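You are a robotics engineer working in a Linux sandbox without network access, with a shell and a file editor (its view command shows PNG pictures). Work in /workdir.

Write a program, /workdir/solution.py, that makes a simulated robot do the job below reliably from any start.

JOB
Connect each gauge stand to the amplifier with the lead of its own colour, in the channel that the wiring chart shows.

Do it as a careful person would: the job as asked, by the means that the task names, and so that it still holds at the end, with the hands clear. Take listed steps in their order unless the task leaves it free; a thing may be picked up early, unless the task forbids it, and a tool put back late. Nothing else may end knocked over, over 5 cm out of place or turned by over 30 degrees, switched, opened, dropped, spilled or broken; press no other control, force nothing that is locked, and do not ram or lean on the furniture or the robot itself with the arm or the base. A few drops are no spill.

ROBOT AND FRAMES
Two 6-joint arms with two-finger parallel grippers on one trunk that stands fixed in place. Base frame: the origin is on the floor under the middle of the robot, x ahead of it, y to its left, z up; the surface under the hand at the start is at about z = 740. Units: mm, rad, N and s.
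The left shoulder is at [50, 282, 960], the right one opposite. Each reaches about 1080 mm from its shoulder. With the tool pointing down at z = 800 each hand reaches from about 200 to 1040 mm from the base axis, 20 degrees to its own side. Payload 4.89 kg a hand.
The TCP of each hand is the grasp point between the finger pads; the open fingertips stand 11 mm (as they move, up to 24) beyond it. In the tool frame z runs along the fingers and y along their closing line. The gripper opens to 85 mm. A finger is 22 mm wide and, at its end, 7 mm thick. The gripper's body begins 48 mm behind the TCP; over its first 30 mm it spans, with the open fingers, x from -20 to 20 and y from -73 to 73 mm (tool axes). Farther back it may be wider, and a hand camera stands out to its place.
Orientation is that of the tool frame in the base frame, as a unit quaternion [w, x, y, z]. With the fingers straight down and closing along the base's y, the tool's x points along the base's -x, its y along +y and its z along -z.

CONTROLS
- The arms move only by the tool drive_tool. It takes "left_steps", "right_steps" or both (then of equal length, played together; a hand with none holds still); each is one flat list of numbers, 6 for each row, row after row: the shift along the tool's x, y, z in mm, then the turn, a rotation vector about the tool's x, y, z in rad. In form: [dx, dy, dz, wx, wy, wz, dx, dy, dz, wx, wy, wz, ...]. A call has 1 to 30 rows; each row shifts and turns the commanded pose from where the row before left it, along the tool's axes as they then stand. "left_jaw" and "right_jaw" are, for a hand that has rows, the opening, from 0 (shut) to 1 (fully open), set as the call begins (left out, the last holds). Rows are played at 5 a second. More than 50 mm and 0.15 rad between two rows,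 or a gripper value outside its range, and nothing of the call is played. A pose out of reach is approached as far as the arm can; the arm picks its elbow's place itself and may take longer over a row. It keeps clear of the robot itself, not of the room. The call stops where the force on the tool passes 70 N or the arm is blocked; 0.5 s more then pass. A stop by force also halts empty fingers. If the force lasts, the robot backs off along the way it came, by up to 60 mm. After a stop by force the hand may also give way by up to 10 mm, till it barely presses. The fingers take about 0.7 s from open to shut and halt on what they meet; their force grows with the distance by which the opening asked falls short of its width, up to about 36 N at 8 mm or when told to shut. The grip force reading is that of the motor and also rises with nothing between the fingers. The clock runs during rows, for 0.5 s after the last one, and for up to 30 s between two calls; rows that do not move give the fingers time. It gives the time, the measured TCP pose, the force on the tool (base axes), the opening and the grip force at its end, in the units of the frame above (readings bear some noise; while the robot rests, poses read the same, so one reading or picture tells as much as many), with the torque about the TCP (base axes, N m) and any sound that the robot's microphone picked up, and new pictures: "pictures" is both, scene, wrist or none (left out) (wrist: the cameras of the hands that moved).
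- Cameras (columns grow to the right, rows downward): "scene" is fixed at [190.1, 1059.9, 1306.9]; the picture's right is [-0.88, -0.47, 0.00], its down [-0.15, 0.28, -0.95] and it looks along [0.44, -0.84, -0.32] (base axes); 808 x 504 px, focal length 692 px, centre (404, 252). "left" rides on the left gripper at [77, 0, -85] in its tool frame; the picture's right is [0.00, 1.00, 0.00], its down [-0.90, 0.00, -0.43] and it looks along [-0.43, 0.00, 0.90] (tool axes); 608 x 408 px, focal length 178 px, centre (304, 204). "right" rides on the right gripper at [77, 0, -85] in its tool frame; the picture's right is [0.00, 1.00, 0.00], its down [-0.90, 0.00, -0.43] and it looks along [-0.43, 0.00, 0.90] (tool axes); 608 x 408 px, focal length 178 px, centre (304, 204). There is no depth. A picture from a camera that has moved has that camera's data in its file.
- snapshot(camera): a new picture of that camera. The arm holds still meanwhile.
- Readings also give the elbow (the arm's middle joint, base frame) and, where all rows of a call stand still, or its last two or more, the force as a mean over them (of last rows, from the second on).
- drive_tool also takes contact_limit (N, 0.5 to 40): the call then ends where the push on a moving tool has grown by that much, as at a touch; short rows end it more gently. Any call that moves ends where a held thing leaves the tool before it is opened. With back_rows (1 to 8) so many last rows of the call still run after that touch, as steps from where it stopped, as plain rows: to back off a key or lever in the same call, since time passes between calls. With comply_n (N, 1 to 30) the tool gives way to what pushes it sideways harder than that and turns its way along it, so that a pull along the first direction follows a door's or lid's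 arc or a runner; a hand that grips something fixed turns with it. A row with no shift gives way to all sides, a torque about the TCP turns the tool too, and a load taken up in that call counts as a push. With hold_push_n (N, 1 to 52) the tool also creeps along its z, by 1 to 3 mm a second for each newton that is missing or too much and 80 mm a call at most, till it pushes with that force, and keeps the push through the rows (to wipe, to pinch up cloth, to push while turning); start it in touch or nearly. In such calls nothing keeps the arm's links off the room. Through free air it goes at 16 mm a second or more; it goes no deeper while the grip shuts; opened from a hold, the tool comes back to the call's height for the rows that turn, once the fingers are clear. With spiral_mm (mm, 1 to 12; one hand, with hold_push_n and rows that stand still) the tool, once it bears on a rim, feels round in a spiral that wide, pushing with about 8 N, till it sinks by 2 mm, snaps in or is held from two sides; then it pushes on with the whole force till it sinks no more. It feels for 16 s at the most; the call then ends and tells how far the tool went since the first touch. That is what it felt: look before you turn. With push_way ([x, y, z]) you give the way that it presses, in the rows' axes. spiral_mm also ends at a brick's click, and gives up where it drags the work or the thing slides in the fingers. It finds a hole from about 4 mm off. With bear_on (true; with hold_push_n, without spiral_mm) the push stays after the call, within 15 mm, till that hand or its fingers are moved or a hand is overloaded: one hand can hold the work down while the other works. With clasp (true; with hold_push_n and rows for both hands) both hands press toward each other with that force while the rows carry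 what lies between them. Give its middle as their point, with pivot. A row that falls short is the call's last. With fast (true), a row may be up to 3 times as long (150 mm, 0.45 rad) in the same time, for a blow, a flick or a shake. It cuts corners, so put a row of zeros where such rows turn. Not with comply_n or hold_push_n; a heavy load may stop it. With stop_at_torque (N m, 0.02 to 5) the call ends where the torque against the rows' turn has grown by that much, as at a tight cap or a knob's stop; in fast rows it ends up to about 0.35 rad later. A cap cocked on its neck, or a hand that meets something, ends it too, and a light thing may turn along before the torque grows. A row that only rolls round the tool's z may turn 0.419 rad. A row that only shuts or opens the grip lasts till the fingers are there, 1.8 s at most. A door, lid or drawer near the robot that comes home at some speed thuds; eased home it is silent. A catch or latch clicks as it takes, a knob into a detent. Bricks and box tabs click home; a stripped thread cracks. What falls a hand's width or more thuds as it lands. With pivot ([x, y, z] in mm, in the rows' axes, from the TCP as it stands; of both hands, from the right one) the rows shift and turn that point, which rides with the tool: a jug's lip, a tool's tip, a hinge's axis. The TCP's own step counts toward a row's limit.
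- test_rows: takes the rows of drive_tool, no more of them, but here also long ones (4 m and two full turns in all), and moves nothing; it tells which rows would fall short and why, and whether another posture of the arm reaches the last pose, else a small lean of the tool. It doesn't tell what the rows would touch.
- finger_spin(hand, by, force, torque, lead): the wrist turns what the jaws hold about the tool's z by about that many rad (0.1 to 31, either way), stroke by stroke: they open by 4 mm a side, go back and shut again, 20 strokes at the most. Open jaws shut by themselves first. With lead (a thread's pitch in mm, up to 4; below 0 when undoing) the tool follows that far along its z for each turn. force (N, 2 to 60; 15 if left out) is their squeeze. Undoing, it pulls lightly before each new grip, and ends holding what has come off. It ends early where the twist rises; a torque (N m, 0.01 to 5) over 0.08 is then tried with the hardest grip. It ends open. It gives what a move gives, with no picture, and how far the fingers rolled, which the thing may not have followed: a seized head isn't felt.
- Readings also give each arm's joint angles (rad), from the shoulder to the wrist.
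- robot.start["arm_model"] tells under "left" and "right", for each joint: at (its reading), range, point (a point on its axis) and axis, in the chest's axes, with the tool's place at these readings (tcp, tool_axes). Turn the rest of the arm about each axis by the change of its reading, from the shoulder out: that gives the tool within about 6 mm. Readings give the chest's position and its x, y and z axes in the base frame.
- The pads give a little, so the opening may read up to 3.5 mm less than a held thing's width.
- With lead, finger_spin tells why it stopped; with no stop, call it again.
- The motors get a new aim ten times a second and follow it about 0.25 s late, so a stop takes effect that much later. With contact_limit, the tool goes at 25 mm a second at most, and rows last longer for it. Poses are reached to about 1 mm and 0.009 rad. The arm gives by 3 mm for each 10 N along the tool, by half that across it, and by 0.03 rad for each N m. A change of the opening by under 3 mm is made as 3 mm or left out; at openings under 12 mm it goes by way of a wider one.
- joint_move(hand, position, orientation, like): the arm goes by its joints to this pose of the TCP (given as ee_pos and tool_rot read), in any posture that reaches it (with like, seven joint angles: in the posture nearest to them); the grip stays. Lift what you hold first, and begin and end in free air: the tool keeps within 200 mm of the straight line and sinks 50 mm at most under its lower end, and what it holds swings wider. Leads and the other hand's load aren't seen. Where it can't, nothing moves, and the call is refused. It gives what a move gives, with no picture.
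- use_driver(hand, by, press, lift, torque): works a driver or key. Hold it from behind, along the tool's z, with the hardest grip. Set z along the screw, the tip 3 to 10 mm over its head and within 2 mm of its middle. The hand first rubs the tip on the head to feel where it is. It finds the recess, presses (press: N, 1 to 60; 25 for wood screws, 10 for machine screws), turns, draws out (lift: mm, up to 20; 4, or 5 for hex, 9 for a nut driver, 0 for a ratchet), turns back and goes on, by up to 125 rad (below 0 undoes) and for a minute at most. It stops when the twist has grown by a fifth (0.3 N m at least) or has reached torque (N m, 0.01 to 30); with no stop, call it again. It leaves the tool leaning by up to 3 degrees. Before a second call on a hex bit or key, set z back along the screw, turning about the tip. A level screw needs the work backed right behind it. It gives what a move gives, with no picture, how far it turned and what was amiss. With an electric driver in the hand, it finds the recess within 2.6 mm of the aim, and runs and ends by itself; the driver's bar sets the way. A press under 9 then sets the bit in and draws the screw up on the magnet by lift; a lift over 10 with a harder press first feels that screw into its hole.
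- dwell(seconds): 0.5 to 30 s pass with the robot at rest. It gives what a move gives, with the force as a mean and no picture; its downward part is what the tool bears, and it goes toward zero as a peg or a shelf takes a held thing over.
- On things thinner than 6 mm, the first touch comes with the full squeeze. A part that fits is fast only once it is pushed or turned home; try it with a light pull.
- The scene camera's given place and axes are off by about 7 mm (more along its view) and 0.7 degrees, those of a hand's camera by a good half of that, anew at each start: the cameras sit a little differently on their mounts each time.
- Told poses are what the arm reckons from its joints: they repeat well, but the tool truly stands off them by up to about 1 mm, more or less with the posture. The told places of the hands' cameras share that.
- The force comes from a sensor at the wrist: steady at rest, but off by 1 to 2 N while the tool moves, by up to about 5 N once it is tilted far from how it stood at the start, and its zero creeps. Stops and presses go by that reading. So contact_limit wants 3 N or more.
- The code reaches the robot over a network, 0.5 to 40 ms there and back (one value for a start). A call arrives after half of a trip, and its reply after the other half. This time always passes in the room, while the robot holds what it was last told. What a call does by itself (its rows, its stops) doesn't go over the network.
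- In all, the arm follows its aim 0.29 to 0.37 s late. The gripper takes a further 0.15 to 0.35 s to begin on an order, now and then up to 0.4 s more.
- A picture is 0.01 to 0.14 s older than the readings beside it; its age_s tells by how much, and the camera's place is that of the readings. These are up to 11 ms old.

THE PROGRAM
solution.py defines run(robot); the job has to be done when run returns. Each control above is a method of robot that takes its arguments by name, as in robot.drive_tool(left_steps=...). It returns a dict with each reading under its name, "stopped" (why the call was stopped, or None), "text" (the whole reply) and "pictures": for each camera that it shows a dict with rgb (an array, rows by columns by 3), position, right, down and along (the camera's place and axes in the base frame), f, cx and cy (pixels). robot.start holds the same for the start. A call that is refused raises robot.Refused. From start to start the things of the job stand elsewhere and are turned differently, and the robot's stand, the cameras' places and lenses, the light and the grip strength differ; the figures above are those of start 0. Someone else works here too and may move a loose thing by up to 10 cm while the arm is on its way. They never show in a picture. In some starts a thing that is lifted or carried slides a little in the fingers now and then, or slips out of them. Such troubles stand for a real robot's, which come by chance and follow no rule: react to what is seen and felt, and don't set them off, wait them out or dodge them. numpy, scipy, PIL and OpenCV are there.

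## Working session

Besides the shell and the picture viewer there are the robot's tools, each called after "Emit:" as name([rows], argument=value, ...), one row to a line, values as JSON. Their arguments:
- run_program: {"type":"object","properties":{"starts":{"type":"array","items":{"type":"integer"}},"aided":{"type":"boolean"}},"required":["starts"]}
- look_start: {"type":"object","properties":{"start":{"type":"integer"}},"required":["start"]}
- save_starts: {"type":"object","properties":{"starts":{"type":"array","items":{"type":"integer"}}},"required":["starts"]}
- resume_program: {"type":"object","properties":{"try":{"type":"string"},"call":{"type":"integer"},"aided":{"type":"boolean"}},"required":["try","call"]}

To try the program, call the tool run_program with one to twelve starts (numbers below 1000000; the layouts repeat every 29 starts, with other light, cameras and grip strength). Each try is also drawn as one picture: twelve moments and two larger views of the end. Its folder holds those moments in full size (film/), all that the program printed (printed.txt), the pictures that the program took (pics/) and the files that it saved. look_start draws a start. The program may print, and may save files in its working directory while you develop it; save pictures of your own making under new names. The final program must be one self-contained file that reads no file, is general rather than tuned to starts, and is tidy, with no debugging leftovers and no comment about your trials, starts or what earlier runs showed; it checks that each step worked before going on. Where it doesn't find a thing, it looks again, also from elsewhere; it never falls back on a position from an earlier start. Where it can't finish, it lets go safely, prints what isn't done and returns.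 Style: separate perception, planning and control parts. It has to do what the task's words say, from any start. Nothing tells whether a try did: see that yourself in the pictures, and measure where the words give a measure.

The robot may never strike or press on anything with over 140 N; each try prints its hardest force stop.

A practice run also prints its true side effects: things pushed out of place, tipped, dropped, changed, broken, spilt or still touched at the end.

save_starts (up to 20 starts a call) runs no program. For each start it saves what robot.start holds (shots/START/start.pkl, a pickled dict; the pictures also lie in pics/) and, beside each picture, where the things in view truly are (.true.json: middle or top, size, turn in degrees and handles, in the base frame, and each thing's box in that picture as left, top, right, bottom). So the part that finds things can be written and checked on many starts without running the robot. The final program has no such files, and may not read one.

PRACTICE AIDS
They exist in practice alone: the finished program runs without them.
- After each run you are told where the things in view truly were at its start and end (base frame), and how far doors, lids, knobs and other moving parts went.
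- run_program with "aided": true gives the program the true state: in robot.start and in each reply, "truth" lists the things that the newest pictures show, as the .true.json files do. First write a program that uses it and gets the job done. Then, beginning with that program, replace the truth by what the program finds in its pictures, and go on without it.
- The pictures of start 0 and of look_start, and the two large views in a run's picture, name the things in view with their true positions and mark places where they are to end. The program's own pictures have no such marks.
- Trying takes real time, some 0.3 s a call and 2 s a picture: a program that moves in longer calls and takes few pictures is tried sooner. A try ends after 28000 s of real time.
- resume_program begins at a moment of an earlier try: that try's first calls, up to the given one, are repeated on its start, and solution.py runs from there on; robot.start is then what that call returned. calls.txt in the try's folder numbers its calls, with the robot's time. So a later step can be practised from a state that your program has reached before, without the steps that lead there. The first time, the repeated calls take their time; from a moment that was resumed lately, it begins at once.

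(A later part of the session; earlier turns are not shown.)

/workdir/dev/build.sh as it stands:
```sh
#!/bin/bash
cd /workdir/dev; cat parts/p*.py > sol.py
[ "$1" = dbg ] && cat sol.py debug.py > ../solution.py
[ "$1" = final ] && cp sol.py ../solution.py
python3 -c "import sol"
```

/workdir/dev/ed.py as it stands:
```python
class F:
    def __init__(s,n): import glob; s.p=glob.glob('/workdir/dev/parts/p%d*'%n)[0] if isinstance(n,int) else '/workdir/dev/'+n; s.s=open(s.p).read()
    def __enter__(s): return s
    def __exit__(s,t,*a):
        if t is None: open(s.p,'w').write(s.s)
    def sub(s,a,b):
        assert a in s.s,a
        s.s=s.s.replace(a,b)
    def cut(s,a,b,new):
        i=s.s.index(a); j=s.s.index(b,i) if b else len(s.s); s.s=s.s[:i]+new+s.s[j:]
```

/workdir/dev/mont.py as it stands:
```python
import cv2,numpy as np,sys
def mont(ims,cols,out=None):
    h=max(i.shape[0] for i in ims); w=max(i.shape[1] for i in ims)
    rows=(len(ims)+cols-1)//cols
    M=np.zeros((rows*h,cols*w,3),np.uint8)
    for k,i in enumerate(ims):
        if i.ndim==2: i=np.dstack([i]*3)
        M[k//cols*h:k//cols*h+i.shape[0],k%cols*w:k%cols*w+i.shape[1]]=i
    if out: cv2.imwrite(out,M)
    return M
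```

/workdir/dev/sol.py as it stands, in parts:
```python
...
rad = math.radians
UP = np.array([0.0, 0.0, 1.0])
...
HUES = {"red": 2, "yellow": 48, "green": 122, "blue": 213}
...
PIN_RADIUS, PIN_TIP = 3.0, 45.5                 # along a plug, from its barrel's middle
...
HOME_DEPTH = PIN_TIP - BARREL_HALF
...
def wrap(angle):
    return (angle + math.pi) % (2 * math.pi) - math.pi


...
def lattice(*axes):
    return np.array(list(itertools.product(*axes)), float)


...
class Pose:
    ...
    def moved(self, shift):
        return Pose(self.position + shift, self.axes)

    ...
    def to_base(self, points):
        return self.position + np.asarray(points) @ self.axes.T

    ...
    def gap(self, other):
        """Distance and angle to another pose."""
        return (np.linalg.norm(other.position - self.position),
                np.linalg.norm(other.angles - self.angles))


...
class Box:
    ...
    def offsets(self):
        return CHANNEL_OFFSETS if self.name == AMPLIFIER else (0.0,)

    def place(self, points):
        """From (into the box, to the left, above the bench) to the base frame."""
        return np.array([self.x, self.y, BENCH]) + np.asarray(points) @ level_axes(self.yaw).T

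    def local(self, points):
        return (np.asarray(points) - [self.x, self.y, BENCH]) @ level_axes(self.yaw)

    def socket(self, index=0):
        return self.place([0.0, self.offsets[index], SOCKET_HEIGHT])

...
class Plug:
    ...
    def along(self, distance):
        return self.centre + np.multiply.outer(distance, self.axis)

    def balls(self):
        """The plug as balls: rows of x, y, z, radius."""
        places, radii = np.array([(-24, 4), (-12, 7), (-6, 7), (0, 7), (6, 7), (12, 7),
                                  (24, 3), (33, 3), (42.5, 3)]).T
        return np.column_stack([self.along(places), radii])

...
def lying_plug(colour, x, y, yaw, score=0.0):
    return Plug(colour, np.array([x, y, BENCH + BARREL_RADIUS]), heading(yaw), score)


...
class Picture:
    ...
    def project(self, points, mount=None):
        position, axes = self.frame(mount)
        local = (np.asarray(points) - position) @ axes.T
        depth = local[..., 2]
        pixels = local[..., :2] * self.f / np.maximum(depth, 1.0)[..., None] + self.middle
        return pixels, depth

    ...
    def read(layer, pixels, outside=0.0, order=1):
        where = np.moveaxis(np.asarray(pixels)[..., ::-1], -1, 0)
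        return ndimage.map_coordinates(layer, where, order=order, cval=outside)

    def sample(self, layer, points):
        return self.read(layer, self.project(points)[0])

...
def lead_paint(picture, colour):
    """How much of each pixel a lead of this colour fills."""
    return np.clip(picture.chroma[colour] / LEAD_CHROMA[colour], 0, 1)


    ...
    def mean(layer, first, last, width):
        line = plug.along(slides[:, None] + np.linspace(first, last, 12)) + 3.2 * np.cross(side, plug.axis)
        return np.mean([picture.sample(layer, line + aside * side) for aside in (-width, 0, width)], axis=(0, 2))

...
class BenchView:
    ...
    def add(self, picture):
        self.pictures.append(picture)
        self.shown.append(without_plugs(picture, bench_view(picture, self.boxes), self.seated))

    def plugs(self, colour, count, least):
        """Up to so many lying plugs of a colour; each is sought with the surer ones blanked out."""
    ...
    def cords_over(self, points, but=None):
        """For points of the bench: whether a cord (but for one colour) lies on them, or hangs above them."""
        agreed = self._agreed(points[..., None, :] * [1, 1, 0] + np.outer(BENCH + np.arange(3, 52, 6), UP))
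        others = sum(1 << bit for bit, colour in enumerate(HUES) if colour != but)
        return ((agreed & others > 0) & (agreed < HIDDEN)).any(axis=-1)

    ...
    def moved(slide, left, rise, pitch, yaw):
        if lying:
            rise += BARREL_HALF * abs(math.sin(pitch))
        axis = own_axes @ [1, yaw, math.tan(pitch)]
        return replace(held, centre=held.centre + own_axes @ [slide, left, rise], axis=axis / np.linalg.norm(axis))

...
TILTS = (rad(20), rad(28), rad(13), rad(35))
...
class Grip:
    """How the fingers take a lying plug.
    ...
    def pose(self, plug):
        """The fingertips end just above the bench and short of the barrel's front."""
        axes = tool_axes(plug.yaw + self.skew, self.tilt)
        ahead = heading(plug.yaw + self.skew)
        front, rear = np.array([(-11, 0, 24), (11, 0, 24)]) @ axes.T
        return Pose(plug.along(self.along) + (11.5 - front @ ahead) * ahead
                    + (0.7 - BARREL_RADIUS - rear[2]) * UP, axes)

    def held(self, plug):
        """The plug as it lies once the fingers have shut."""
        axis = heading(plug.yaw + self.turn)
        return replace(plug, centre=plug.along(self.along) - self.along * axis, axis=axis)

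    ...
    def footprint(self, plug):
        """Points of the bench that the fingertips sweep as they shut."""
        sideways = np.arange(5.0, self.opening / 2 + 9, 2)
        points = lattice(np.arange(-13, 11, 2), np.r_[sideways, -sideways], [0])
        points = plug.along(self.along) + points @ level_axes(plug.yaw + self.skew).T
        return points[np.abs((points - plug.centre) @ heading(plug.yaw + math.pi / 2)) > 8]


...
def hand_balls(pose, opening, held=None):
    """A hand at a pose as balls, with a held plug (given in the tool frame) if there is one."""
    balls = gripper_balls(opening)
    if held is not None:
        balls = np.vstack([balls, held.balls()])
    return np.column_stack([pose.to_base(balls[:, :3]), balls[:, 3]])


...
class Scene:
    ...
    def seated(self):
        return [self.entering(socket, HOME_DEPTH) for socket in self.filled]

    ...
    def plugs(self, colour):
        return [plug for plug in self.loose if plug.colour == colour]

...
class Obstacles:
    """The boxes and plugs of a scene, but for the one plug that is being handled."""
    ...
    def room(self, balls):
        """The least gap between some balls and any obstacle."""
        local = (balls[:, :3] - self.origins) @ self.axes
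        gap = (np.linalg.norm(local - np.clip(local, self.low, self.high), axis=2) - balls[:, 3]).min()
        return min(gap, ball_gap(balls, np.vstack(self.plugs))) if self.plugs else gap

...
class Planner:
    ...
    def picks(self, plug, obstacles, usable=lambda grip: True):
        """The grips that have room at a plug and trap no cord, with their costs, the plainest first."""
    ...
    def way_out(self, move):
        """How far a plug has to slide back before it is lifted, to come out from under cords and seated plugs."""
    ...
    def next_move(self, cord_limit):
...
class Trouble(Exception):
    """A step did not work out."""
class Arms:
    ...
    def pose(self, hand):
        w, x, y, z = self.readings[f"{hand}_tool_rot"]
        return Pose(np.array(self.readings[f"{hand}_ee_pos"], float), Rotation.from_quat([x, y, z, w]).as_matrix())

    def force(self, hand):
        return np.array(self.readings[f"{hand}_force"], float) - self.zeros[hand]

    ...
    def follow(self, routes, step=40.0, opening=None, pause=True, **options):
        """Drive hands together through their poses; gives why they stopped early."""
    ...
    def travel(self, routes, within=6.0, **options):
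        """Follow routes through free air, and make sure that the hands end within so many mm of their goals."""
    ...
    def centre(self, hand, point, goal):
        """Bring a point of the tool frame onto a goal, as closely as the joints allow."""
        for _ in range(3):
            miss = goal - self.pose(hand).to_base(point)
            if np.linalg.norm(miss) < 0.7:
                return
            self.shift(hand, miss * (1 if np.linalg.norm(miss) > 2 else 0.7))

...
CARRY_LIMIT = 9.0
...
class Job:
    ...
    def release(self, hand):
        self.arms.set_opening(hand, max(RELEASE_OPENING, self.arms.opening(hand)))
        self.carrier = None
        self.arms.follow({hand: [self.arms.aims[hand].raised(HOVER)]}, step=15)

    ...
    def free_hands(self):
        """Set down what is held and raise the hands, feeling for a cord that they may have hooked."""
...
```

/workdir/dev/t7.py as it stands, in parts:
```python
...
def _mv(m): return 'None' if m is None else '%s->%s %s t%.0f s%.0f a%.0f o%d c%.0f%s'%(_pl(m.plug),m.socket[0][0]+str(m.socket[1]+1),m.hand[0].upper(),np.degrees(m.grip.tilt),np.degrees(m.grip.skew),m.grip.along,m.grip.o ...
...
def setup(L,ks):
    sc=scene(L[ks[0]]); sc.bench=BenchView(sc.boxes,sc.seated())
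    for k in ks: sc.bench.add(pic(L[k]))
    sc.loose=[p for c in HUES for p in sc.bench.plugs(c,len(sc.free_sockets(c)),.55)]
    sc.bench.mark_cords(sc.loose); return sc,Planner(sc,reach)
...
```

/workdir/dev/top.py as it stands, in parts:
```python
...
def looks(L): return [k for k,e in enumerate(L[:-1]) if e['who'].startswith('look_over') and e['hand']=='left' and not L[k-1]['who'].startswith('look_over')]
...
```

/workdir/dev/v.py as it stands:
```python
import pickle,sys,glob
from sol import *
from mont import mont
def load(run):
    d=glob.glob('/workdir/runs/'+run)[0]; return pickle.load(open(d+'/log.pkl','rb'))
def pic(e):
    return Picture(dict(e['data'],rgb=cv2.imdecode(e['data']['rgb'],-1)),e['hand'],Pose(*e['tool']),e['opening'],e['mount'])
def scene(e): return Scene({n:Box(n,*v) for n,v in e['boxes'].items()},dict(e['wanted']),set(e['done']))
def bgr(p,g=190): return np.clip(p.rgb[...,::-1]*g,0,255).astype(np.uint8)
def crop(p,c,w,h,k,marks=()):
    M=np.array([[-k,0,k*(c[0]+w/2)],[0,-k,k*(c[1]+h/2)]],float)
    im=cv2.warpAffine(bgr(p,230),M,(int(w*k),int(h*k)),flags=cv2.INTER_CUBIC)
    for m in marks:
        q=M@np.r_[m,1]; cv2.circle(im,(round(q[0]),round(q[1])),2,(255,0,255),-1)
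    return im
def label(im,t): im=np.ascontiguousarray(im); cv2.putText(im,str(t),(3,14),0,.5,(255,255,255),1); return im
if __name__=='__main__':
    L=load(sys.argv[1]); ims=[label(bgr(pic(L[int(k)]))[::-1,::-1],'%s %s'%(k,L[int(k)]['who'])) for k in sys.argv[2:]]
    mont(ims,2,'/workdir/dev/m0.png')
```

Emit:
resume_program(try="018_start149", call=427, aided=true)

```text
start 149: the program ran to its end; ended at 841 s after 19 calls; force stops 0; side effects: amp case is still touched; gauge lead red a is still touched; picture: runs/020_start149/film.png
truly, at the start (base frame, mm): red lead middle [754.0, -279.0, 743.0]; red plug middle [727.0, -125.0, 747.0], turned 8.0 degrees; red plug middle [769.0, -124.0, 747.0], turned 8.0 degrees; blue lead middle [872.0, 240.0, 743.0]; blue plug middle [809.0, 101.0, 747.0], turned -21.0 degrees; blue plug middle [847.0, 84.0, 747.0], turned 156.0 degrees; yellow lead middle [755.0, 131.0, 743.0]; yellow plug middle [733.0, -23.0, 747.0], turned 173.0 degrees; yellow plug middle [775.0, -23.0, 747.0], turned 4.0 degrees; green lead middle [853.0, -366.0, 743.0]; green plug middle [822.0, -228.0, 747.0], turned 31.0 degrees; green plug middle [860.0, -210.0, 747.0], turned -157.0 degrees; gauge stand middle [980.0, 264.0, 834.0], turned -88.0 degrees; gauge stand middle [945.0, 121.0, 834.0], turned -83.0 degrees; gauge stand middle [928.0, -375.0, 834.0], turned -102.0 degrees; gauge stand middle [976.0, -247.0, 834.0], turned -95.0 degrees
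truly, at the end (base frame, mm): red lead middle [757.0, -186.0, 754.0]; red plug middle [877.0, -21.0, 785.0], turned 27.0 degrees; red plug middle [844.0, -411.0, 747.0], turned 28.0 degrees; blue lead middle [829.0, -63.0, 786.0]; blue plug middle [876.0, -121.0, 785.0], turned 100.0 degrees; blue plug middle [876.0, 98.0, 785.0], turned -67.0 degrees; yellow lead middle [782.0, -108.0, 764.0]; yellow plug middle [881.0, 29.0, 785.0], turned 75.0 degrees; yellow plug middle [913.0, -241.0, 785.0], turned -95.0 degrees; green lead middle [750.0, -196.0, 758.0]; green plug middle [878.0, -71.0, 785.0], turned -89.0 degrees; green plug middle [865.0, -361.0, 785.0], turned -95.0 degrees; gauge amplifier middle [942.0, -48.0, 776.0], turned -92.0 degrees; gauge stand middle [935.0, 125.0, 834.0], turned -66.0 degrees; gauge stand middle [976.0, -247.0, 834.0], turned -95.0 degrees; wiring chart middle [1200.0, -111.0, 968.0], turned -76.0 degrees
    [('red', [868.0, -21.0, 785.0], 91), ('blu', [876.0, -121.0, 785.0], 90), ('blu', [876.0, 98.0, 785.0], 90), ('yel', [881.0, 29.0, 785.0], 90), ('yel', [913.0, -241.0, 785.0], 90), ('gre', [878.0, -71.0, 785.0], 90), ('gre', [865.0, -361.0, 785.0], 90), ('gau', [942.0, -48.0, 776.0], 0)]
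7 [831.8, -20.2, 799.4] F [-28.0, 1.6, 0.9] T [0.02, 0.3, -0.01] ang [-1.4, 18.8, -0.0] 7.6 Rx 929.6 None
    [('red', [876.0, -21.0, 785.0], 91), ('blu', [876.0, -121.0, 785.0], 90), ('blu', [876.0, 98.0, 785.0], 90), ('yel', [881.0, 29.0, 785.0], 90), ('yel', [913.0, -241.0, 785.0], 90), ('gre', [878.0, -71.0, 785.0], 90), ('gre', [865.0, -361.0, 785.0], 90), ('gau', [942.0, -48.0, 776.0], 0)]
pitch+ [831.3, -20.1, 798.5] F [-26.0, 0.8, 0.6] T [-0.06, 0.4, -0.07] ang [-1.3, 20.9, 0.0] 7.6 Rx 929.6 None
z+ [831.6, -20.2, 798.7] F [-27.0, 1.5, -1.4] T [-0.06, 0.41, -0.03] ang [-1.3, 20.8, 0.0] 7.6 Rx 929.6 None
z- [831.6, -20.2, 798.5] F [-27.0, 0.9, 3.0] T [-0.05, 0.34, -0.05] ang [-1.3, 21.1, -0.1] 7.6 Rx 929.6 None
z0 [831.6, -20.1, 798.5] F [-26.2, 0.1, 0.3] T [-0.03, 0.34, -0.05] ang [-1.3, 21.0, -0.1] 7.6 Rx 929.6 None
y+ [831.6, -19.8, 798.6] F [-25.7, -2.0, 0.7] T [-0.11, 0.35, -0.18] ang [-1.5, 21.0, -0.2] 7.6 Rx 929.6 None
y- [831.6, -20.4, 798.6] F [-27.2, 5.2, 0.7] T [0.02, 0.37, 0.03] ang [-1.2, 21.0, 0.2] 7.6 Rx 929.6 None
y0 [831.7, -20.2, 798.6] F [-26.4, 0.2, 0.6] T [-0.02, 0.32, -0.01] ang [-1.3, 21.0, 0.0] 7.6 Rx 929.6 None
open [831.5, -19.9, 798.4] F [-3.3, 0.5, 0.6] T [0.0, -0.02, -0.01] ang [-1.2, 20.6, -0.0] 8.0 Rx 929.6 None
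on [832.0, -20.1, 798.4] F [-31.7, 2.4, 1.4] T [0.01, 0.4, -0.02] ang [-1.4, 20.5, 0.1] 8.4 Rx 929.6 None
    [('red', [877.0, -21.0, 785.0], 91), ('blu', [876.0, -121.0, 785.0], 90), ('blu', [876.0, 98.0, 785.0], 90), ('yel', [881.0, 29.0, 785.0], 90), ('yel', [913.0, -241.0, 785.0], 90), ('gre', [878.0, -71.0, 785.0], 90), ('gre', [865.0, -361.0, 785.0], 90), ('gau', [942.0, -48.0, 776.0], 0)]
```

```bash
cd /workdir/dev; ls ../runs/020_start149/pics ../runs/020_start149/film | head -30; python3 - <<'E'
import cv2,glob,numpy as np
fs=sorted(glob.glob('/workdir/runs/020_start149/pics/*.png')); print(fs)
from v import *
L=load('018_start149')
ims=[cv2.resize(cv2.imread(fs[-1])[::-1,::-1][60:300,180:430],None,fx=2.7,fy=2.7,interpolation=cv2.INTER_CUBIC), cv2.resize(bgr(pic(L[73]))[::-1,::-1][60:300,180:430],None,fx=2.7,fy=2.7,interpolation=cv2.INTER_CUBIC)]
cv2.imwrite('m0.png',np.hstack(ims))
E
```

```text
../runs/020_start149/film:
00_821s.png
01_821s.png
02_821s.png
03_821s.png
04_821s.png
05_821s.png
06_841s.png
07_841s.png
08_841s.png
09_841s.png
10_841s.png
11_841s.png

../runs/020_start149/pics:
475_left.json
475_left.png
483_left.json
483_left.png
493_left.json
493_left.png
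['/workdir/runs/020_start149/pics/475_left.png', '/workdir/runs/020_start149/pics/483_left.png', '/workdir/runs/020_start149/pics/493_left.png']
```

View /workdir/dev/m0.png

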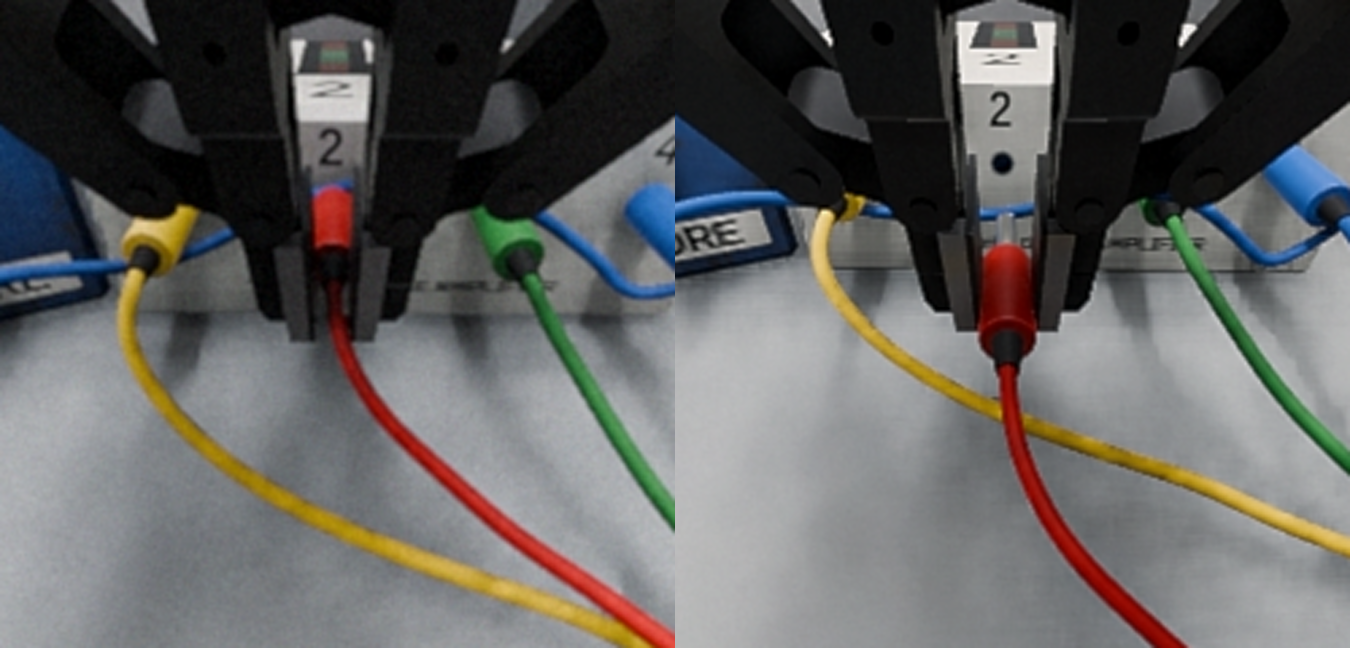

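```bash
cd /workdir/dev; grep "pic[56]" ../runs/018_start149/notes.txt | head -24; python3 - <<'E'
from top import *
L=load('018_start149')
lk=looks(L); print(lk)
ims=[label(bgr(pic(L[k]))[::-1,::-1],k) for k in (55,56,57,60)]
mont(ims,2,'m0.png')
E
```

```text
   #9 pic5 right survey/look_from
   #11 pic6 left survey/look_from
   #200 pic50 right survey/look_from
   #202 pic51 left look_over_bench/look_from
   #203 pic52 right look_over_bench/look_from
   #207 pic53 left approach/look_closely
   #213 pic54 left pick
   #216 pic55 left line_up
   #260 pic56 left look_over_bench/look_from
   #261 pic57 right look_over_bench/look_from
   #264 pic58 left approach/look_closely
   #269 pic59 left pick
   #271 pic60 left line_up
   #317 pic61 left look_over_bench/look_from
   #318 pic62 right look_over_bench/look_from
   #323 pic63 left approach/look_closely
   #334 pic64 left look_over_bench/look_from
   #335 pic65 right look_over_bench/look_from
   #340 pic66 right approach/look_closely
   #345 pic67 right pick
   #349 pic68 right line_up
   #382 pic69 left look_over_bench/look_from
[12, 15, 18, 23, 28, 31, 36, 39, 51, 56, 61, 64, 69, 84, 96, 103]
```

View /workdir/dev/m0.png

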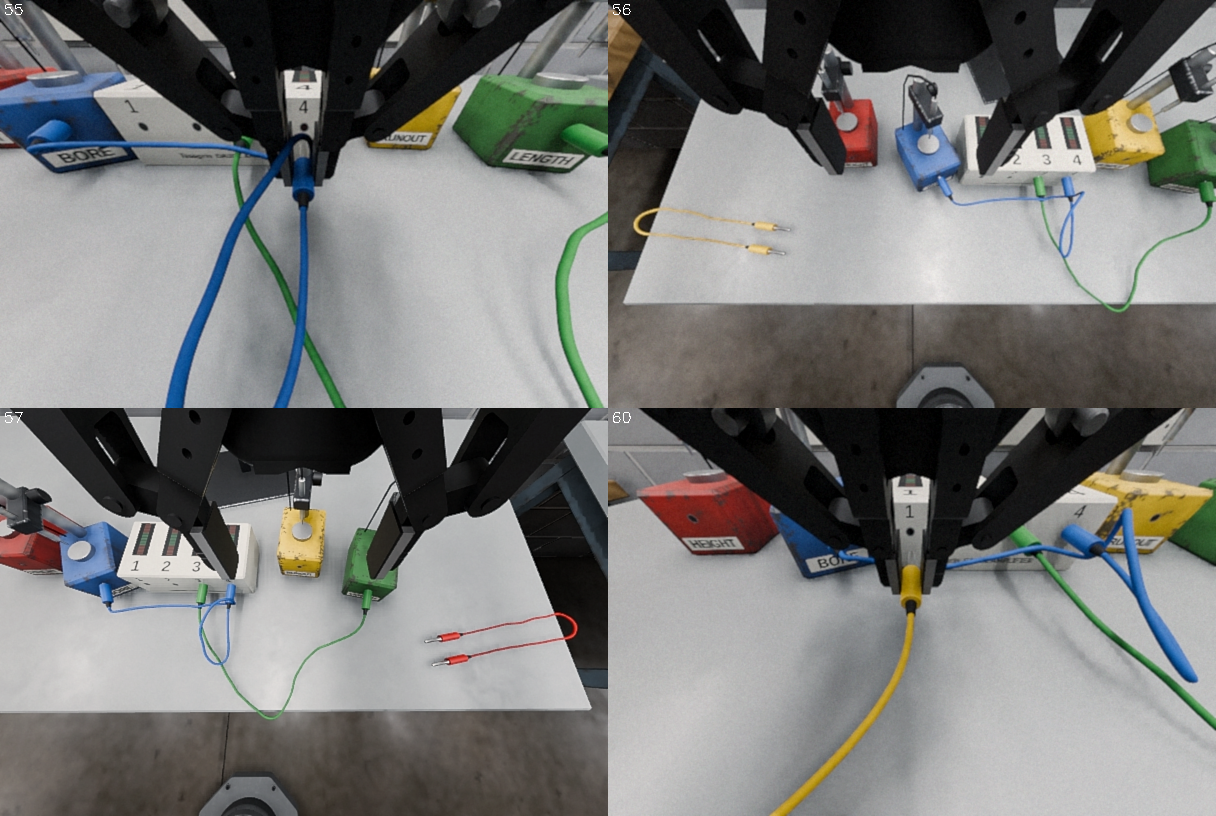

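```bash
cd /workdir/dev; cat parts/p1_picture.py; ls -la ../runs/01[5678]_*/log.pkl | wc -l; ls ../runs/01[2345]_* -d | wc -l
```

```text
# ----------------------------------------------------------------------------
# Perception: pictures
# ----------------------------------------------------------------------------

class Picture:
    """A hand camera's picture, white-balanced, with its projection.

    mount is the camera's live correction: a shift and a turn in its own axes.
    """

    def __init__(self, data, hand, tool, opening, mount):
        self.hand, self.tool, self.opening, self.mount = hand, tool, opening, mount
        self.told_position = np.array(data["position"], float)
        told = np.array([data["right"], data["down"], data["along"]], float)
        self.told_axes = Rotation.from_matrix(told).as_matrix()
        self.f = data["f"]
        self.middle = np.array([data["cx"], data["cy"]]) - 0.5
        self.rgb = self._balanced(np.asarray(data["rgb"], np.float32))
        self.bright = self.rgb.max(axis=2)
        self.pale = self.rgb.min(axis=2)
        self.colour, self.chroma = self._colours()
        self.clear = self._not_gripper()

    @staticmethod
    def _balanced(rgb):
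        """Scale the channels so that the grey bench and walls come out as 1."""
        pixels = cv2.blur(rgb, (5, 5))[::4, ::4].reshape(-1, 3)
        high = pixels.max(axis=1)
        greyish = high - pixels.min(axis=1) < 0.3 * high
        lit = greyish & (high >= np.percentile(high[greyish], 65))
        return rgb / np.median(pixels[lit], axis=0).astype(np.float32)

    def _colours(self):
        """For each lead colour: how surely a pixel has it, and how much of it."""
        smooth = cv2.GaussianBlur(self.rgb, (0, 0), 0.6)
        hue = cv2.cvtColor(cv2.GaussianBlur(self.rgb, (0, 0), 0.8), cv2.COLOR_RGB2HSV)[..., 0]
        spread = smooth.max(axis=2) - smooth.min(axis=2)
        vivid = np.clip((spread / (smooth.max(axis=2) + 0.15) - 0.09) / 0.16, 0, 1)
        colour, chroma = {}, {}
        for name, middle in HUES.items():
            off = np.abs((hue - middle + 180) % 360 - 180)
            window = np.clip(((24 if name in ("red", "yellow") else 40) - off) / 8, 0, 1)
            colour[name], chroma[name] = vivid * window, spread * window
        return colour, chroma

    def _not_gripper(self):
        balls = gripper_balls(round(self.opening))
        pixels, depth = self.project(self.tool.to_base(balls[:, :3]))
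        slack = 2.5 if self.mount.any() else 7.0
        mask = np.ones(self.bright.shape, np.float32)
        for (u, v), z, radius in zip(pixels, depth, balls[:, 3]):
            if z > radius + 10:
                cv2.circle(mask, (round(u), round(v)), round((radius + slack) * self.f / z), 0, -1)
        mask[round(self.middle[1] + 0.6 * self.f):] = 0
        return mask

    def frame(self, mount=None):
        """The camera's place and its axes (rows: right, down, along)."""
        mount = self.mount if mount is None else mount
        return (self.told_position + mount[:3] @ self.told_axes,
                turn_matrix(mount[3:]) @ self.told_axes)

    @property
    def eye(self):
        return self.frame()[0]

    def project(self, points, mount=None):
        position, axes = self.frame(mount)
        local = (np.asarray(points) - position) @ axes.T
        depth = local[..., 2]
        pixels = local[..., :2] * self.f / np.maximum(depth, 1.0)[..., None] + self.middle
        return pixels, depth

    def ray(self, pixels):
        flat = (np.asarray(pixels, float) - self.middle) / self.f
        return np.concatenate([flat, np.ones_like(flat[..., :1])], axis=-1) @ self.frame()[1]

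    def on_level(self, pixels, height):
        ray = self.ray(pixels)
        return self.eye + ray * ((height - self.eye[2]) / ray[..., 2:])

    @staticmethod
    def read(layer, pixels, outside=0.0, order=1):
        where = np.moveaxis(np.asarray(pixels)[..., ::-1], -1, 0)
        return ndimage.map_coordinates(layer, where, order=order, cval=outside)

    def sample(self, layer, points):
        return self.read(layer, self.project(points)[0])

    def hull_mask(self, points, grow=0):
        """The pixels that the convex hull of some points covers."""
        mask = np.zeros(self.bright.shape, np.uint8)
        pixels, depth = self.project(points)
        if (depth > 10).sum() >= 3:
            hull = cv2.convexHull(np.clip(pixels[depth > 10], -5000, 5000).round().astype(np.int32))
            cv2.fillConvexPoly(mask, hull, 1)
            if grow:
                cv2.polylines(mask, [hull], True, 1, 2 * grow + 1)
        return mask > 0


def polish(score, start, steps, rounds=60):
    """Climb to the nearest peak of score; steps gives the scale of each unknown."""
    steps = np.asarray(steps, float)
    simplex = np.vstack([np.zeros(len(steps)), np.eye(len(steps))])
    best = optimize.minimize(lambda x: -score(start + x * steps), simplex[0], method="Nelder-Mead",
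                             options={"initial_simplex": simplex, "xatol": 0.03, "fatol": 1e-4,
                                      "maxfev": rounds * len(steps)})
    return start + best.x * steps, -best.fun


39
35
```

```bash
cd /workdir/dev; cat > t23.py <<'E'
# corridor paint in line-up pictures
from t7 import *
import re,os
from multiprocessing import Pool
def one(d):
    run=os.path.basename(d); out=[]
    try: L=load(run)
    except Exception: return []
    notes=open(d+'/notes.txt').read().split('\n'); last=None; mv={}
    for l in notes:
        m=re.match(r'replan \[.*?\] (\w)\(.*?\)->(\w)(\d)',l)
        if m: last=m.groups()
        m=re.search(r'pic(\d+) \w+ line_up$',l)
        if m: mv[int(m.group(1))]=last
    for k,(c,b,i) in mv.items():
        e=L[k]; p=pic(e); sc=scene(e); colour=next(n for n in HUES if n[0]==c); name=next(n for n in sc.boxes if n[0]==b)
        box=sc.boxes[name]; s=p.project(box.socket(int(i)-1))[0]
        if np.linalg.norm(p.eye-box.socket(int(i)-1))>200: continue
        pts=box.place(lattice([0],box.offsets[int(i)-1]+np.arange(-5,5.1,1),np.arange(20,70,1.)))
        v=np.max([p.sample(lead_paint(p,n),pts) for n in HUES if n!=name],axis=0).reshape(11,-1).mean(axis=0)
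        out.append((v[6:].max(),run,k,c+b+i,crop(p,s+[0,-20],110,130,1.5)))
    return out
if __name__=='__main__':
    R=sum(Pool(6).map(one,sorted(glob.glob('/workdir/runs/01[5678]_*'))),[])
    R.sort(key=lambda r:-r[0]); print(len(R),[round(r[0],2) for r in R[:40]])
    mont([label(r[4],'%s %d %s'%(r[1][1:3]+r[1][9:],r[2],r[3])) for r in R[:32]],8,'m0.png')
E
python3 t23.py
```

```text
multiprocessing.pool.RemoteTraceback: 
"""
Traceback (most recent call last):
  File "/workdir/dev/t23.py", line 15, in one
    for k,(c,b,i) in mv.items():
          ^^^^^^^
TypeError: cannot unpack non-iterable NoneType object
"""

The above exception was the direct cause of the following exception:

Traceback (most recent call last):
  File "/workdir/dev/t23.py", line 24, in <module>
    R=sum(Pool(6).map(one,sorted(glob.glob('/workdir/runs/01[5678]_*'))),[])
          ~~~~~~~~~~~^^^^^^^^^^^^^^^^^^^^^^^^^^^^^^^^^^^^^^^^^^^^^^^^^^^
TypeError: cannot unpack non-iterable NoneType object
```

View /workdir/dev/m0.png

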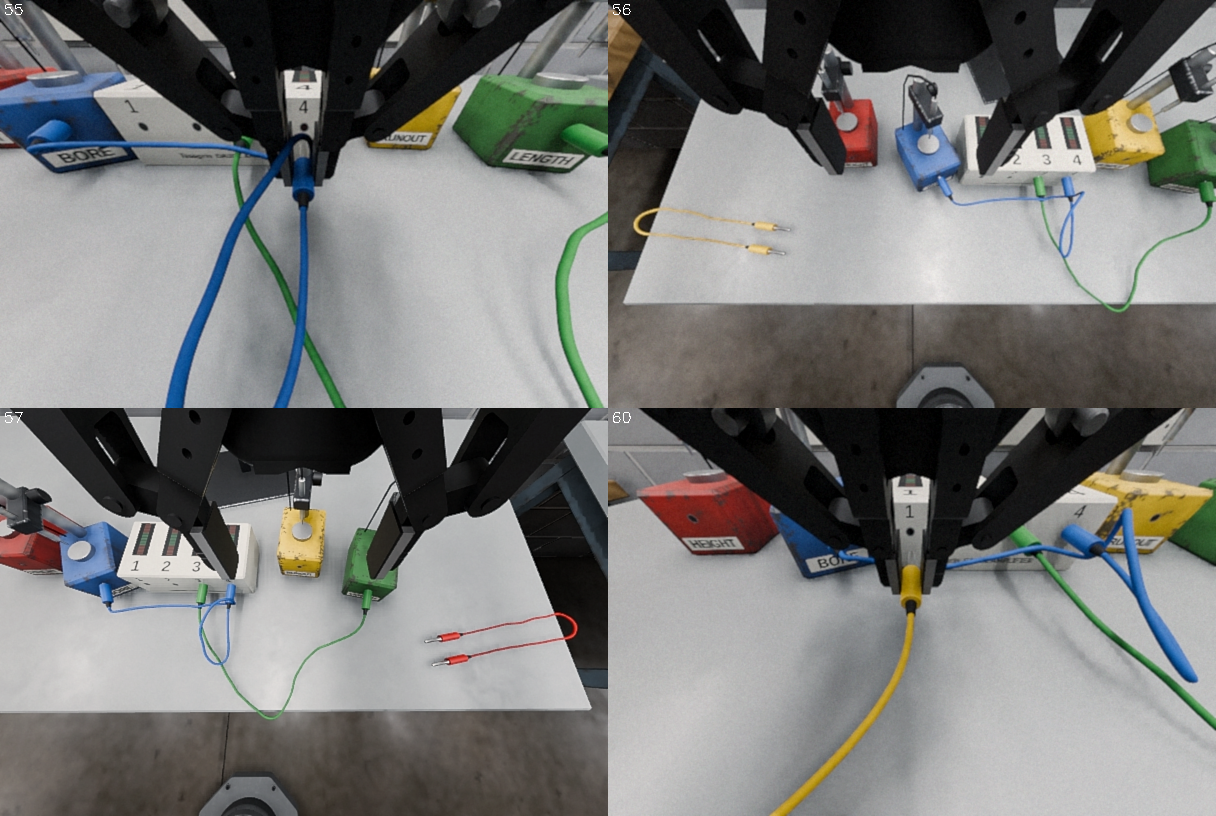

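```bash
cd /workdir/dev; sed -i "s/if m: mv\[int(m.group(1))\]=last/if m and last: mv[int(m.group(1))]=last/; s/m=re.match(r'replan /m=re.match(r'(?:replan|direct) /" t23.py; python3 t23.py
```

```text
169 [np.float32(0.74), np.float32(0.19), np.float32(0.18), np.float32(0.18), np.float32(0.18), np.float32(0.17), np.float32(0.17), np.float32(0.17), np.float32(0.17), np.float32(0.17), np.float32(0.16), np.float32(0.16), np.float32(0.16), np.float32(0.16), np.float32(0.15), np.float32(0.15), np.float32(0.15), np.float32(0.15), np.float32(0.15), np.float32(0.15), np.float32(0.14), np.float32(0.14), np.float32(0.14), np.float32(0.14), np.float32(0.14), np.float32(0.14), np.float32(0.14), np.float32(0.14), np.float32(0.14), np.float32(0.13), np.float32(0.13), np.float32(0.13), np.float32(0.13), np.float32(0.13), np.float32(0.12), np.float32(0.12), np.float32(0.12), np.float32(0.12), np.float32(0.12), np.float32(0.12)]
```

View /workdir/dev/m0.png

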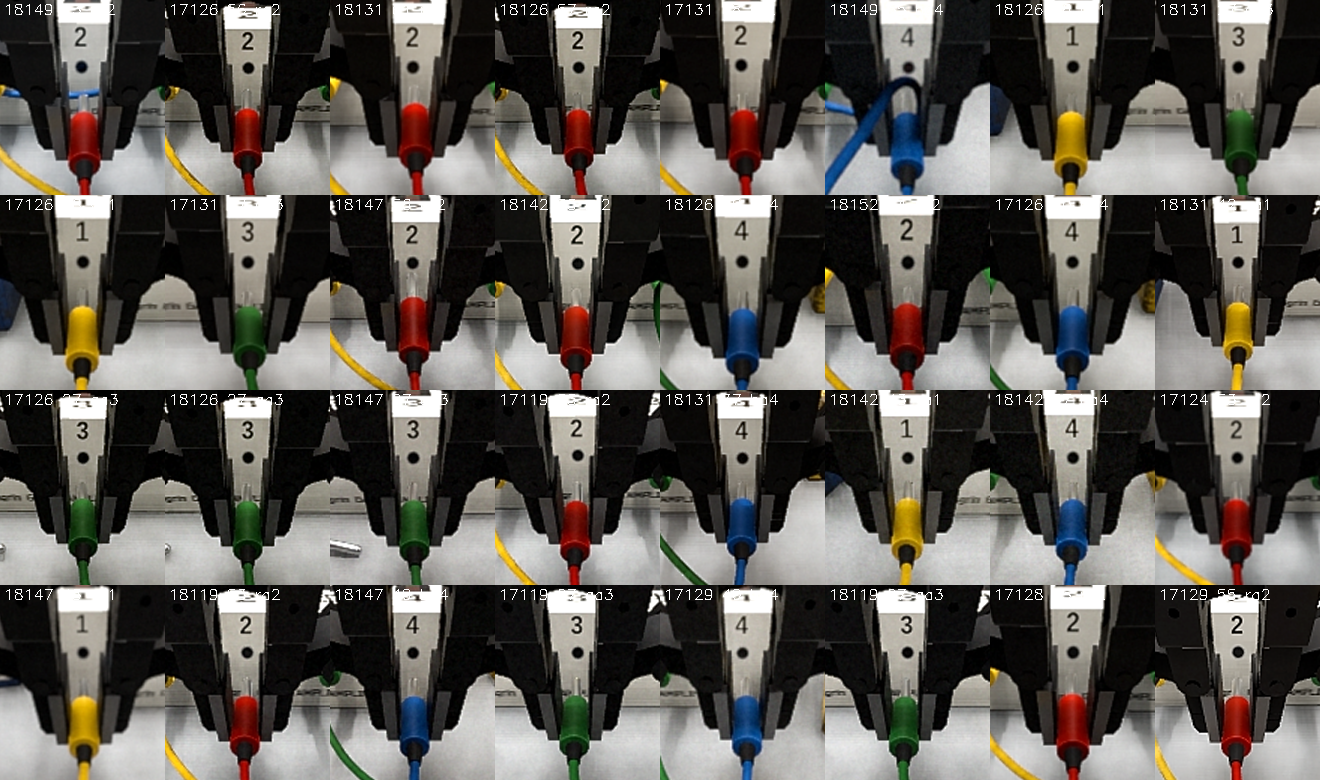

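```bash
cd /workdir/dev; cat > t24.py <<'E'
from t7 import *
import re,os
from multiprocessing import Pool
def one(d):
    run=os.path.basename(d); out=[]
    try: L=load(run)
    except Exception: return []
    notes=open(d+'/notes.txt').read().split('\n'); k=None
    for l in notes:
        m=re.search(r'pic(\d+) \w+ approach',l)
        if m: k=int(m.group(1))
        m=re.match(r'replan \[.*?\] (\w)\((-?\d+),(-?\d+),(-?\d+)\|(.*)',l)
        if m: last=m.groups()
        m=re.match(r'way_out \[.*?\] (\d+)',l)
        if m:
            sc=scene(L[k]); p=lying_plug('red',float(last[1]),float(last[2]),rad(float(last[3])))
            ds=[(np.linalg.norm((s.along(np.arange(-110,0,5))-p.centre)[:,:2],axis=1).min(),s.colour[0],np.degrees(wrap(s.yaw-p.yaw))) for s in sc.seated()]
            dm=min(ds,default=(999,'',0))
            if int(m.group(1)) or dm[0]<35: out.append((run,k,last[0],last[4],'back',m.group(1),'tail %.0f %s %.0f'%dm))
    return out
if __name__=='__main__':
    for r in sum(Pool(6).map(one,sorted(glob.glob('/workdir/runs/01[78]_*'))),[]): print(*r)
E
python3 t24.py
```

```text
018_start125 62 r 1.08)->r1 L t20 s0 a0 o29 c0 back 0 tail 30 g 74
018_start147 59 r 1.07)->r1 R t28 s34 a0 o39 c71 back 0 tail 31 g 74
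018_start149 53 b 0.82)->a4 L t20 s0 a0 o29 c0 back 50 tail 1 b 26
```

```bash
cd /workdir/dev; cp -r parts parts_v18; cat > e9.py <<'E'
from ed import F
with F(5) as f:
    f.sub('''def lifted(plug, back=0.0):''','''def with_tail(plug):
    """A seated plug as balls, with the stiff first stretch of its cord."""
    places, droops, radii = np.array([(-32, 0, 4), (-39, 1, 4), (-46, 2, 5), (-53, 4, 5)], float).T
    return np.vstack([plug.balls(), np.column_stack([plug.along(places) - np.outer(droops, UP), radii])])


def lifted(plug, back=0.0):''')
    f.sub('''        self.plugs = [plug.balls() for plug in scene.seated() + scene.loose if plug is not handled]
''','''        self.plugs = [*map(with_tail, scene.seated()), *(plug.balls() for plug in scene.loose if plug is not handled)]
''')
    f.sub('''    def pair(self, colour):
''','''    def overhung(self, plug):
        """Whether a lying plug is under a seated plug's cord, which the fingers would take along with it."""
        return any(np.linalg.norm((seated.along(np.arange(-110, 0, 5)) - plug.centre)[:, :2], axis=1).min() < 24
                   for seated in self.seated())

    def pair(self, colour):
''')
    f.sub('''        """The best move that takes a plug straight to its socket, or None."""
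''','''        """The best move that takes a plug straight to its socket, or None."""
        if self.scene.overhung(plug):
            return None
''')
    f.sub('''            if (all(obstacles.room(hand_balls(Grip(TILTS[0]).pose(lying), 29)) > 10 for lying in (spot, swung))
''','''            if (not self.scene.overhung(spot)
                    and all(obstacles.room(hand_balls(Grip(TILTS[0]).pose(lying), 29)) > 10 for lying in (spot, swung))
''')
with F(6) as f:
    f.sub('''        reply = self.robot.drive_tool(**options)
''','''        reply = self.robot.drive_tool(**options)
''')
    f.sub('''            if not routes:
                return
            self.aims.update({hand: self.pose(hand) for hand in routes})
''','''            if not routes:
                return
            self.aims.update({hand: self.pose(hand) for hand in routes})
            if any(np.linalg.norm(self.force(hand)) > BLOCKED_FORCE for hand in routes):
                raise Trouble("a hand has run into something")
''')
    f.sub('''    def set_opening(self, hand, opening):''','''    def feel_along(self, hand, poses, limit, step):
        """Follow poses exactly, but stop at a touch; gives whether there was one."""
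        if self.follow({hand: poses}, step, contact_limit=limit):
            return True
        if self.pose(hand).gap(poses[-1])[0] > 1.6:
            self.travel({hand: poses[-1:]})
        return False

    def set_opening(self, hand, opening):''')
    f.sub('''ARM_STIFFNESS = 3.0     # N for each mm
''','''ARM_STIFFNESS = 3.0     # N for each mm
BLOCKED_FORCE = 12.0    # more than the force reading is ever off
''')
with F(7) as f:
    f.sub('''        arms.travel({hand: [pose.moved(19 * UP)]}, step=20)
        arms.follow({hand: [pose]}, step=3, contact_limit=5)
        if arms.pose(hand).position[2] > pose.position[2] + 2:
''','''        if not arms.feel_along(hand, [pose.moved(19 * UP)], limit=6, step=6):
            arms.follow({hand: [pose]}, step=3, contact_limit=5)
        if arms.pose(hand).position[2] > pose.position[2] + 2:
''')
    f.sub('''        stopped = self.arms.follow({move.hand: poses}, step=30, contact_limit=CARRY_LIMIT)
''','''        caught = self.arms.feel_along(move.hand, poses, CARRY_LIMIT, step=30)
''')
    f.sub('''        if stopped:
            raise Trouble(f"the {move.plug.colour} lead caught on something")
        if self.arms.pose(move.hand).gap(poses[-1])[0] > 1.6:
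            self.arms.travel({move.hand: poses[-1:]})
''','''        if caught:
            raise Trouble(f"the {move.plug.colour} lead caught on something")
''')
    f.sub('''        amiss = {socket for socket, gap in gaps.items() if gap is not None and gap > (5 if self.arms.popped else 12)}
''','''        # A plug that has snapped home does not leave without a sound.
        sure = set() if self.arms.popped else scene.home
        amiss = {socket for socket, gap in gaps.items() if gap is not None
                 and (12 < gap < np.inf if socket in sure else gap > 5)}
''')
    f.sub('''        if arms.snapped:
            scene.home.add(socket)
        self.release(hand)
''','''        if arms.snapped:
            scene.home.add(socket)
        else:
            box = scene.boxes[socket[0]]
            deep, left, _ = box.local(arms.pose(hand).to_base(held.along(PIN_TIP)))
            box.x, box.y, _ = box.place([max(0, deep - HOME_DEPTH), left - box.offsets[socket[1]], 0])
        self.release(hand)
''')
    f.sub('''            except Trouble as trouble:
                print(f"Trying again: {trouble}.")
                troubles += 1
                self.free_hands()
            if troubles >= 4:
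''','''            except Exception as trouble:    # also a refused call, or a picture that makes no sense
                print(f"Trying again: {trouble}.")
                troubles += 1
                self.free_hands()
            if troubles >= MOST_TROUBLES:
''')
    f.sub('''MOST_MOVES = 40
''','''MOST_MOVES = 45
MOST_TROUBLES = 6       # in a row
''')
E
python3 e9.py; ./build.sh; cat > t25.py <<'E'
from t7 import *
L=load('018_start149')
for ks in ([36,37],[36,37,38],[51,52],[51,52,53]):
    sc,pl=setup(L,ks)
    for lim in (3,25):
        t=time.time(); m=pl.next_move(lim); print(ks,lim,_mv(m) if 0 else None, m and (m.plug.colour,m.plug.centre.round(),m.hand,m.grip,m.spot and (m.spot.centre.round(),round(np.degrees(m.spot.yaw))),pl.way_out(m)),round(time.time()-t,1))
E
python3 t25.py
```

```text
[36, 37] 3 None ('yellow', array([763., 426., 747.]), 'left', Grip(tilt=0.3490658503988659, skew=0.0, along=0, slack=15), None, 0) 0.2
[36, 37] 25 None ('blue', array([835.,  90., 747.]), 'right', Grip(tilt=0.3490658503988659, skew=0.8028514559173914, along=0, slack=15), (array([784.,  40., 747.]), 11), 0) 0.8
[36, 37, 38] 3 None ('blue', array([836.,  91., 747.]), 'left', Grip(tilt=0.3490658503988659, skew=0.0, along=-42, slack=15), (array([784.,  40., 747.]), 8), np.float64(98.5)) 0.9
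[36, 37, 38] 25 None ('blue', array([836.,  91., 747.]), 'left', Grip(tilt=0.3490658503988659, skew=0.0, along=-42, slack=15), (array([784.,  40., 747.]), 8), np.float64(98.5)) 0.6
[51, 52] 3 None ('yellow', array([763., 427., 747.]), 'left', Grip(tilt=0.3490658503988659, skew=0.0, along=0, slack=15), None, 0) 0.2
[51, 52] 25 None ('yellow', array([763., 427., 747.]), 'left', Grip(tilt=0.3490658503988659, skew=0.0, along=0, slack=15), None, 0) 0.2
[51, 52, 53] 3 None ('yellow', array([763., 427., 747.]), 'left', Grip(tilt=0.3490658503988659, skew=0.0, along=0, slack=15), None, 0) 0.2
[51, 52, 53] 25 None ('yellow', array([763., 427., 747.]), 'left', Grip(tilt=0.3490658503988659, skew=0.0, along=0, slack=15), None, 0) 0.2
```

```bash
cd /workdir/dev; cat > t25.py <<'E'
from t7 import *
from t7 import _mv
L=load('018_start149')
for ks in ([36,37],[36,37,38],[51,52],[51,52,53]):
    sc,pl=setup(L,ks); plug=sc.plugs('blue')[0]; ob=Obstacles(sc,plug); print(ks,plug.centre.round(),round(np.degrees(plug.yaw)))
    pl.cord_limit=1000
    R=[(sc.bench.cords_over(g.footprint(plug)).sum(),round(c),round(np.degrees(g.tilt)),round(np.degrees(g.skew)),g.along,g.opening) for c,g in pl.picks(plug,ob)]
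    print(len(R),[tuple(map(int,r)) for r in sorted(R)[:8]])
mont([label(crop(pic(L[k]),pic(L[k]).project(np.array([830,90,747.]))[0],160,200,3),k) for k in (38,51,53,54)],4,'m0.png')
E
python3 t25.py
```

```text
[36, 37] [835.  90. 747.] 11
164 [(14, 69, 20, 46, 0, 57), (14, 75, 28, 46, 0, 57), (14, 81, 13, 46, 0, 57), (14, 87, 35, 46, 0, 57), (20, 90, 20, 46, -6, 50), (20, 96, 28, 46, -6, 50), (20, 102, 13, 46, -6, 50), (20, 108, 35, 46, -6, 50)]
[36, 37, 38] [836.  91. 747.] 8
163 [(0, 60, 20, 0, -42, 13), (0, 66, 20, 0, -60, 20), (0, 66, 28, 0, -42, 13), (0, 72, 13, 0, -42, 13), (0, 72, 28, 0, -60, 20), (0, 78, 13, 0, -60, 20), (0, 78, 35, 0, -42, 13), (0, 80, 20, 0, -60, 13)]
[51, 52] [846.  84. 747.] 2
87 [(45, 80, 20, 0, -60, 13), (45, 86, 28, 0, -60, 13), (45, 92, 13, 0, -60, 13), (45, 98, 35, 0, -60, 13), (45, 104, 20, -25, -60, 30), (45, 110, 28, -25, -60, 30), (45, 116, 13, -25, -60, 30), (45, 118, 20, -25, -60, 23)]
[51, 52, 53] [851.  85. 747.] -1
48 [(33, 80, 20, 0, -60, 13), (33, 86, 28, 0, -60, 13), (33, 92, 13, 0, -60, 13), (33, 98, 35, 0, -60, 13), (33, 111, 20, -34, -42, 28), (33, 117, 28, -34, -42, 28), (33, 123, 13, -34, -42, 28), (33, 129, 35, -34, -42, 28)]
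```

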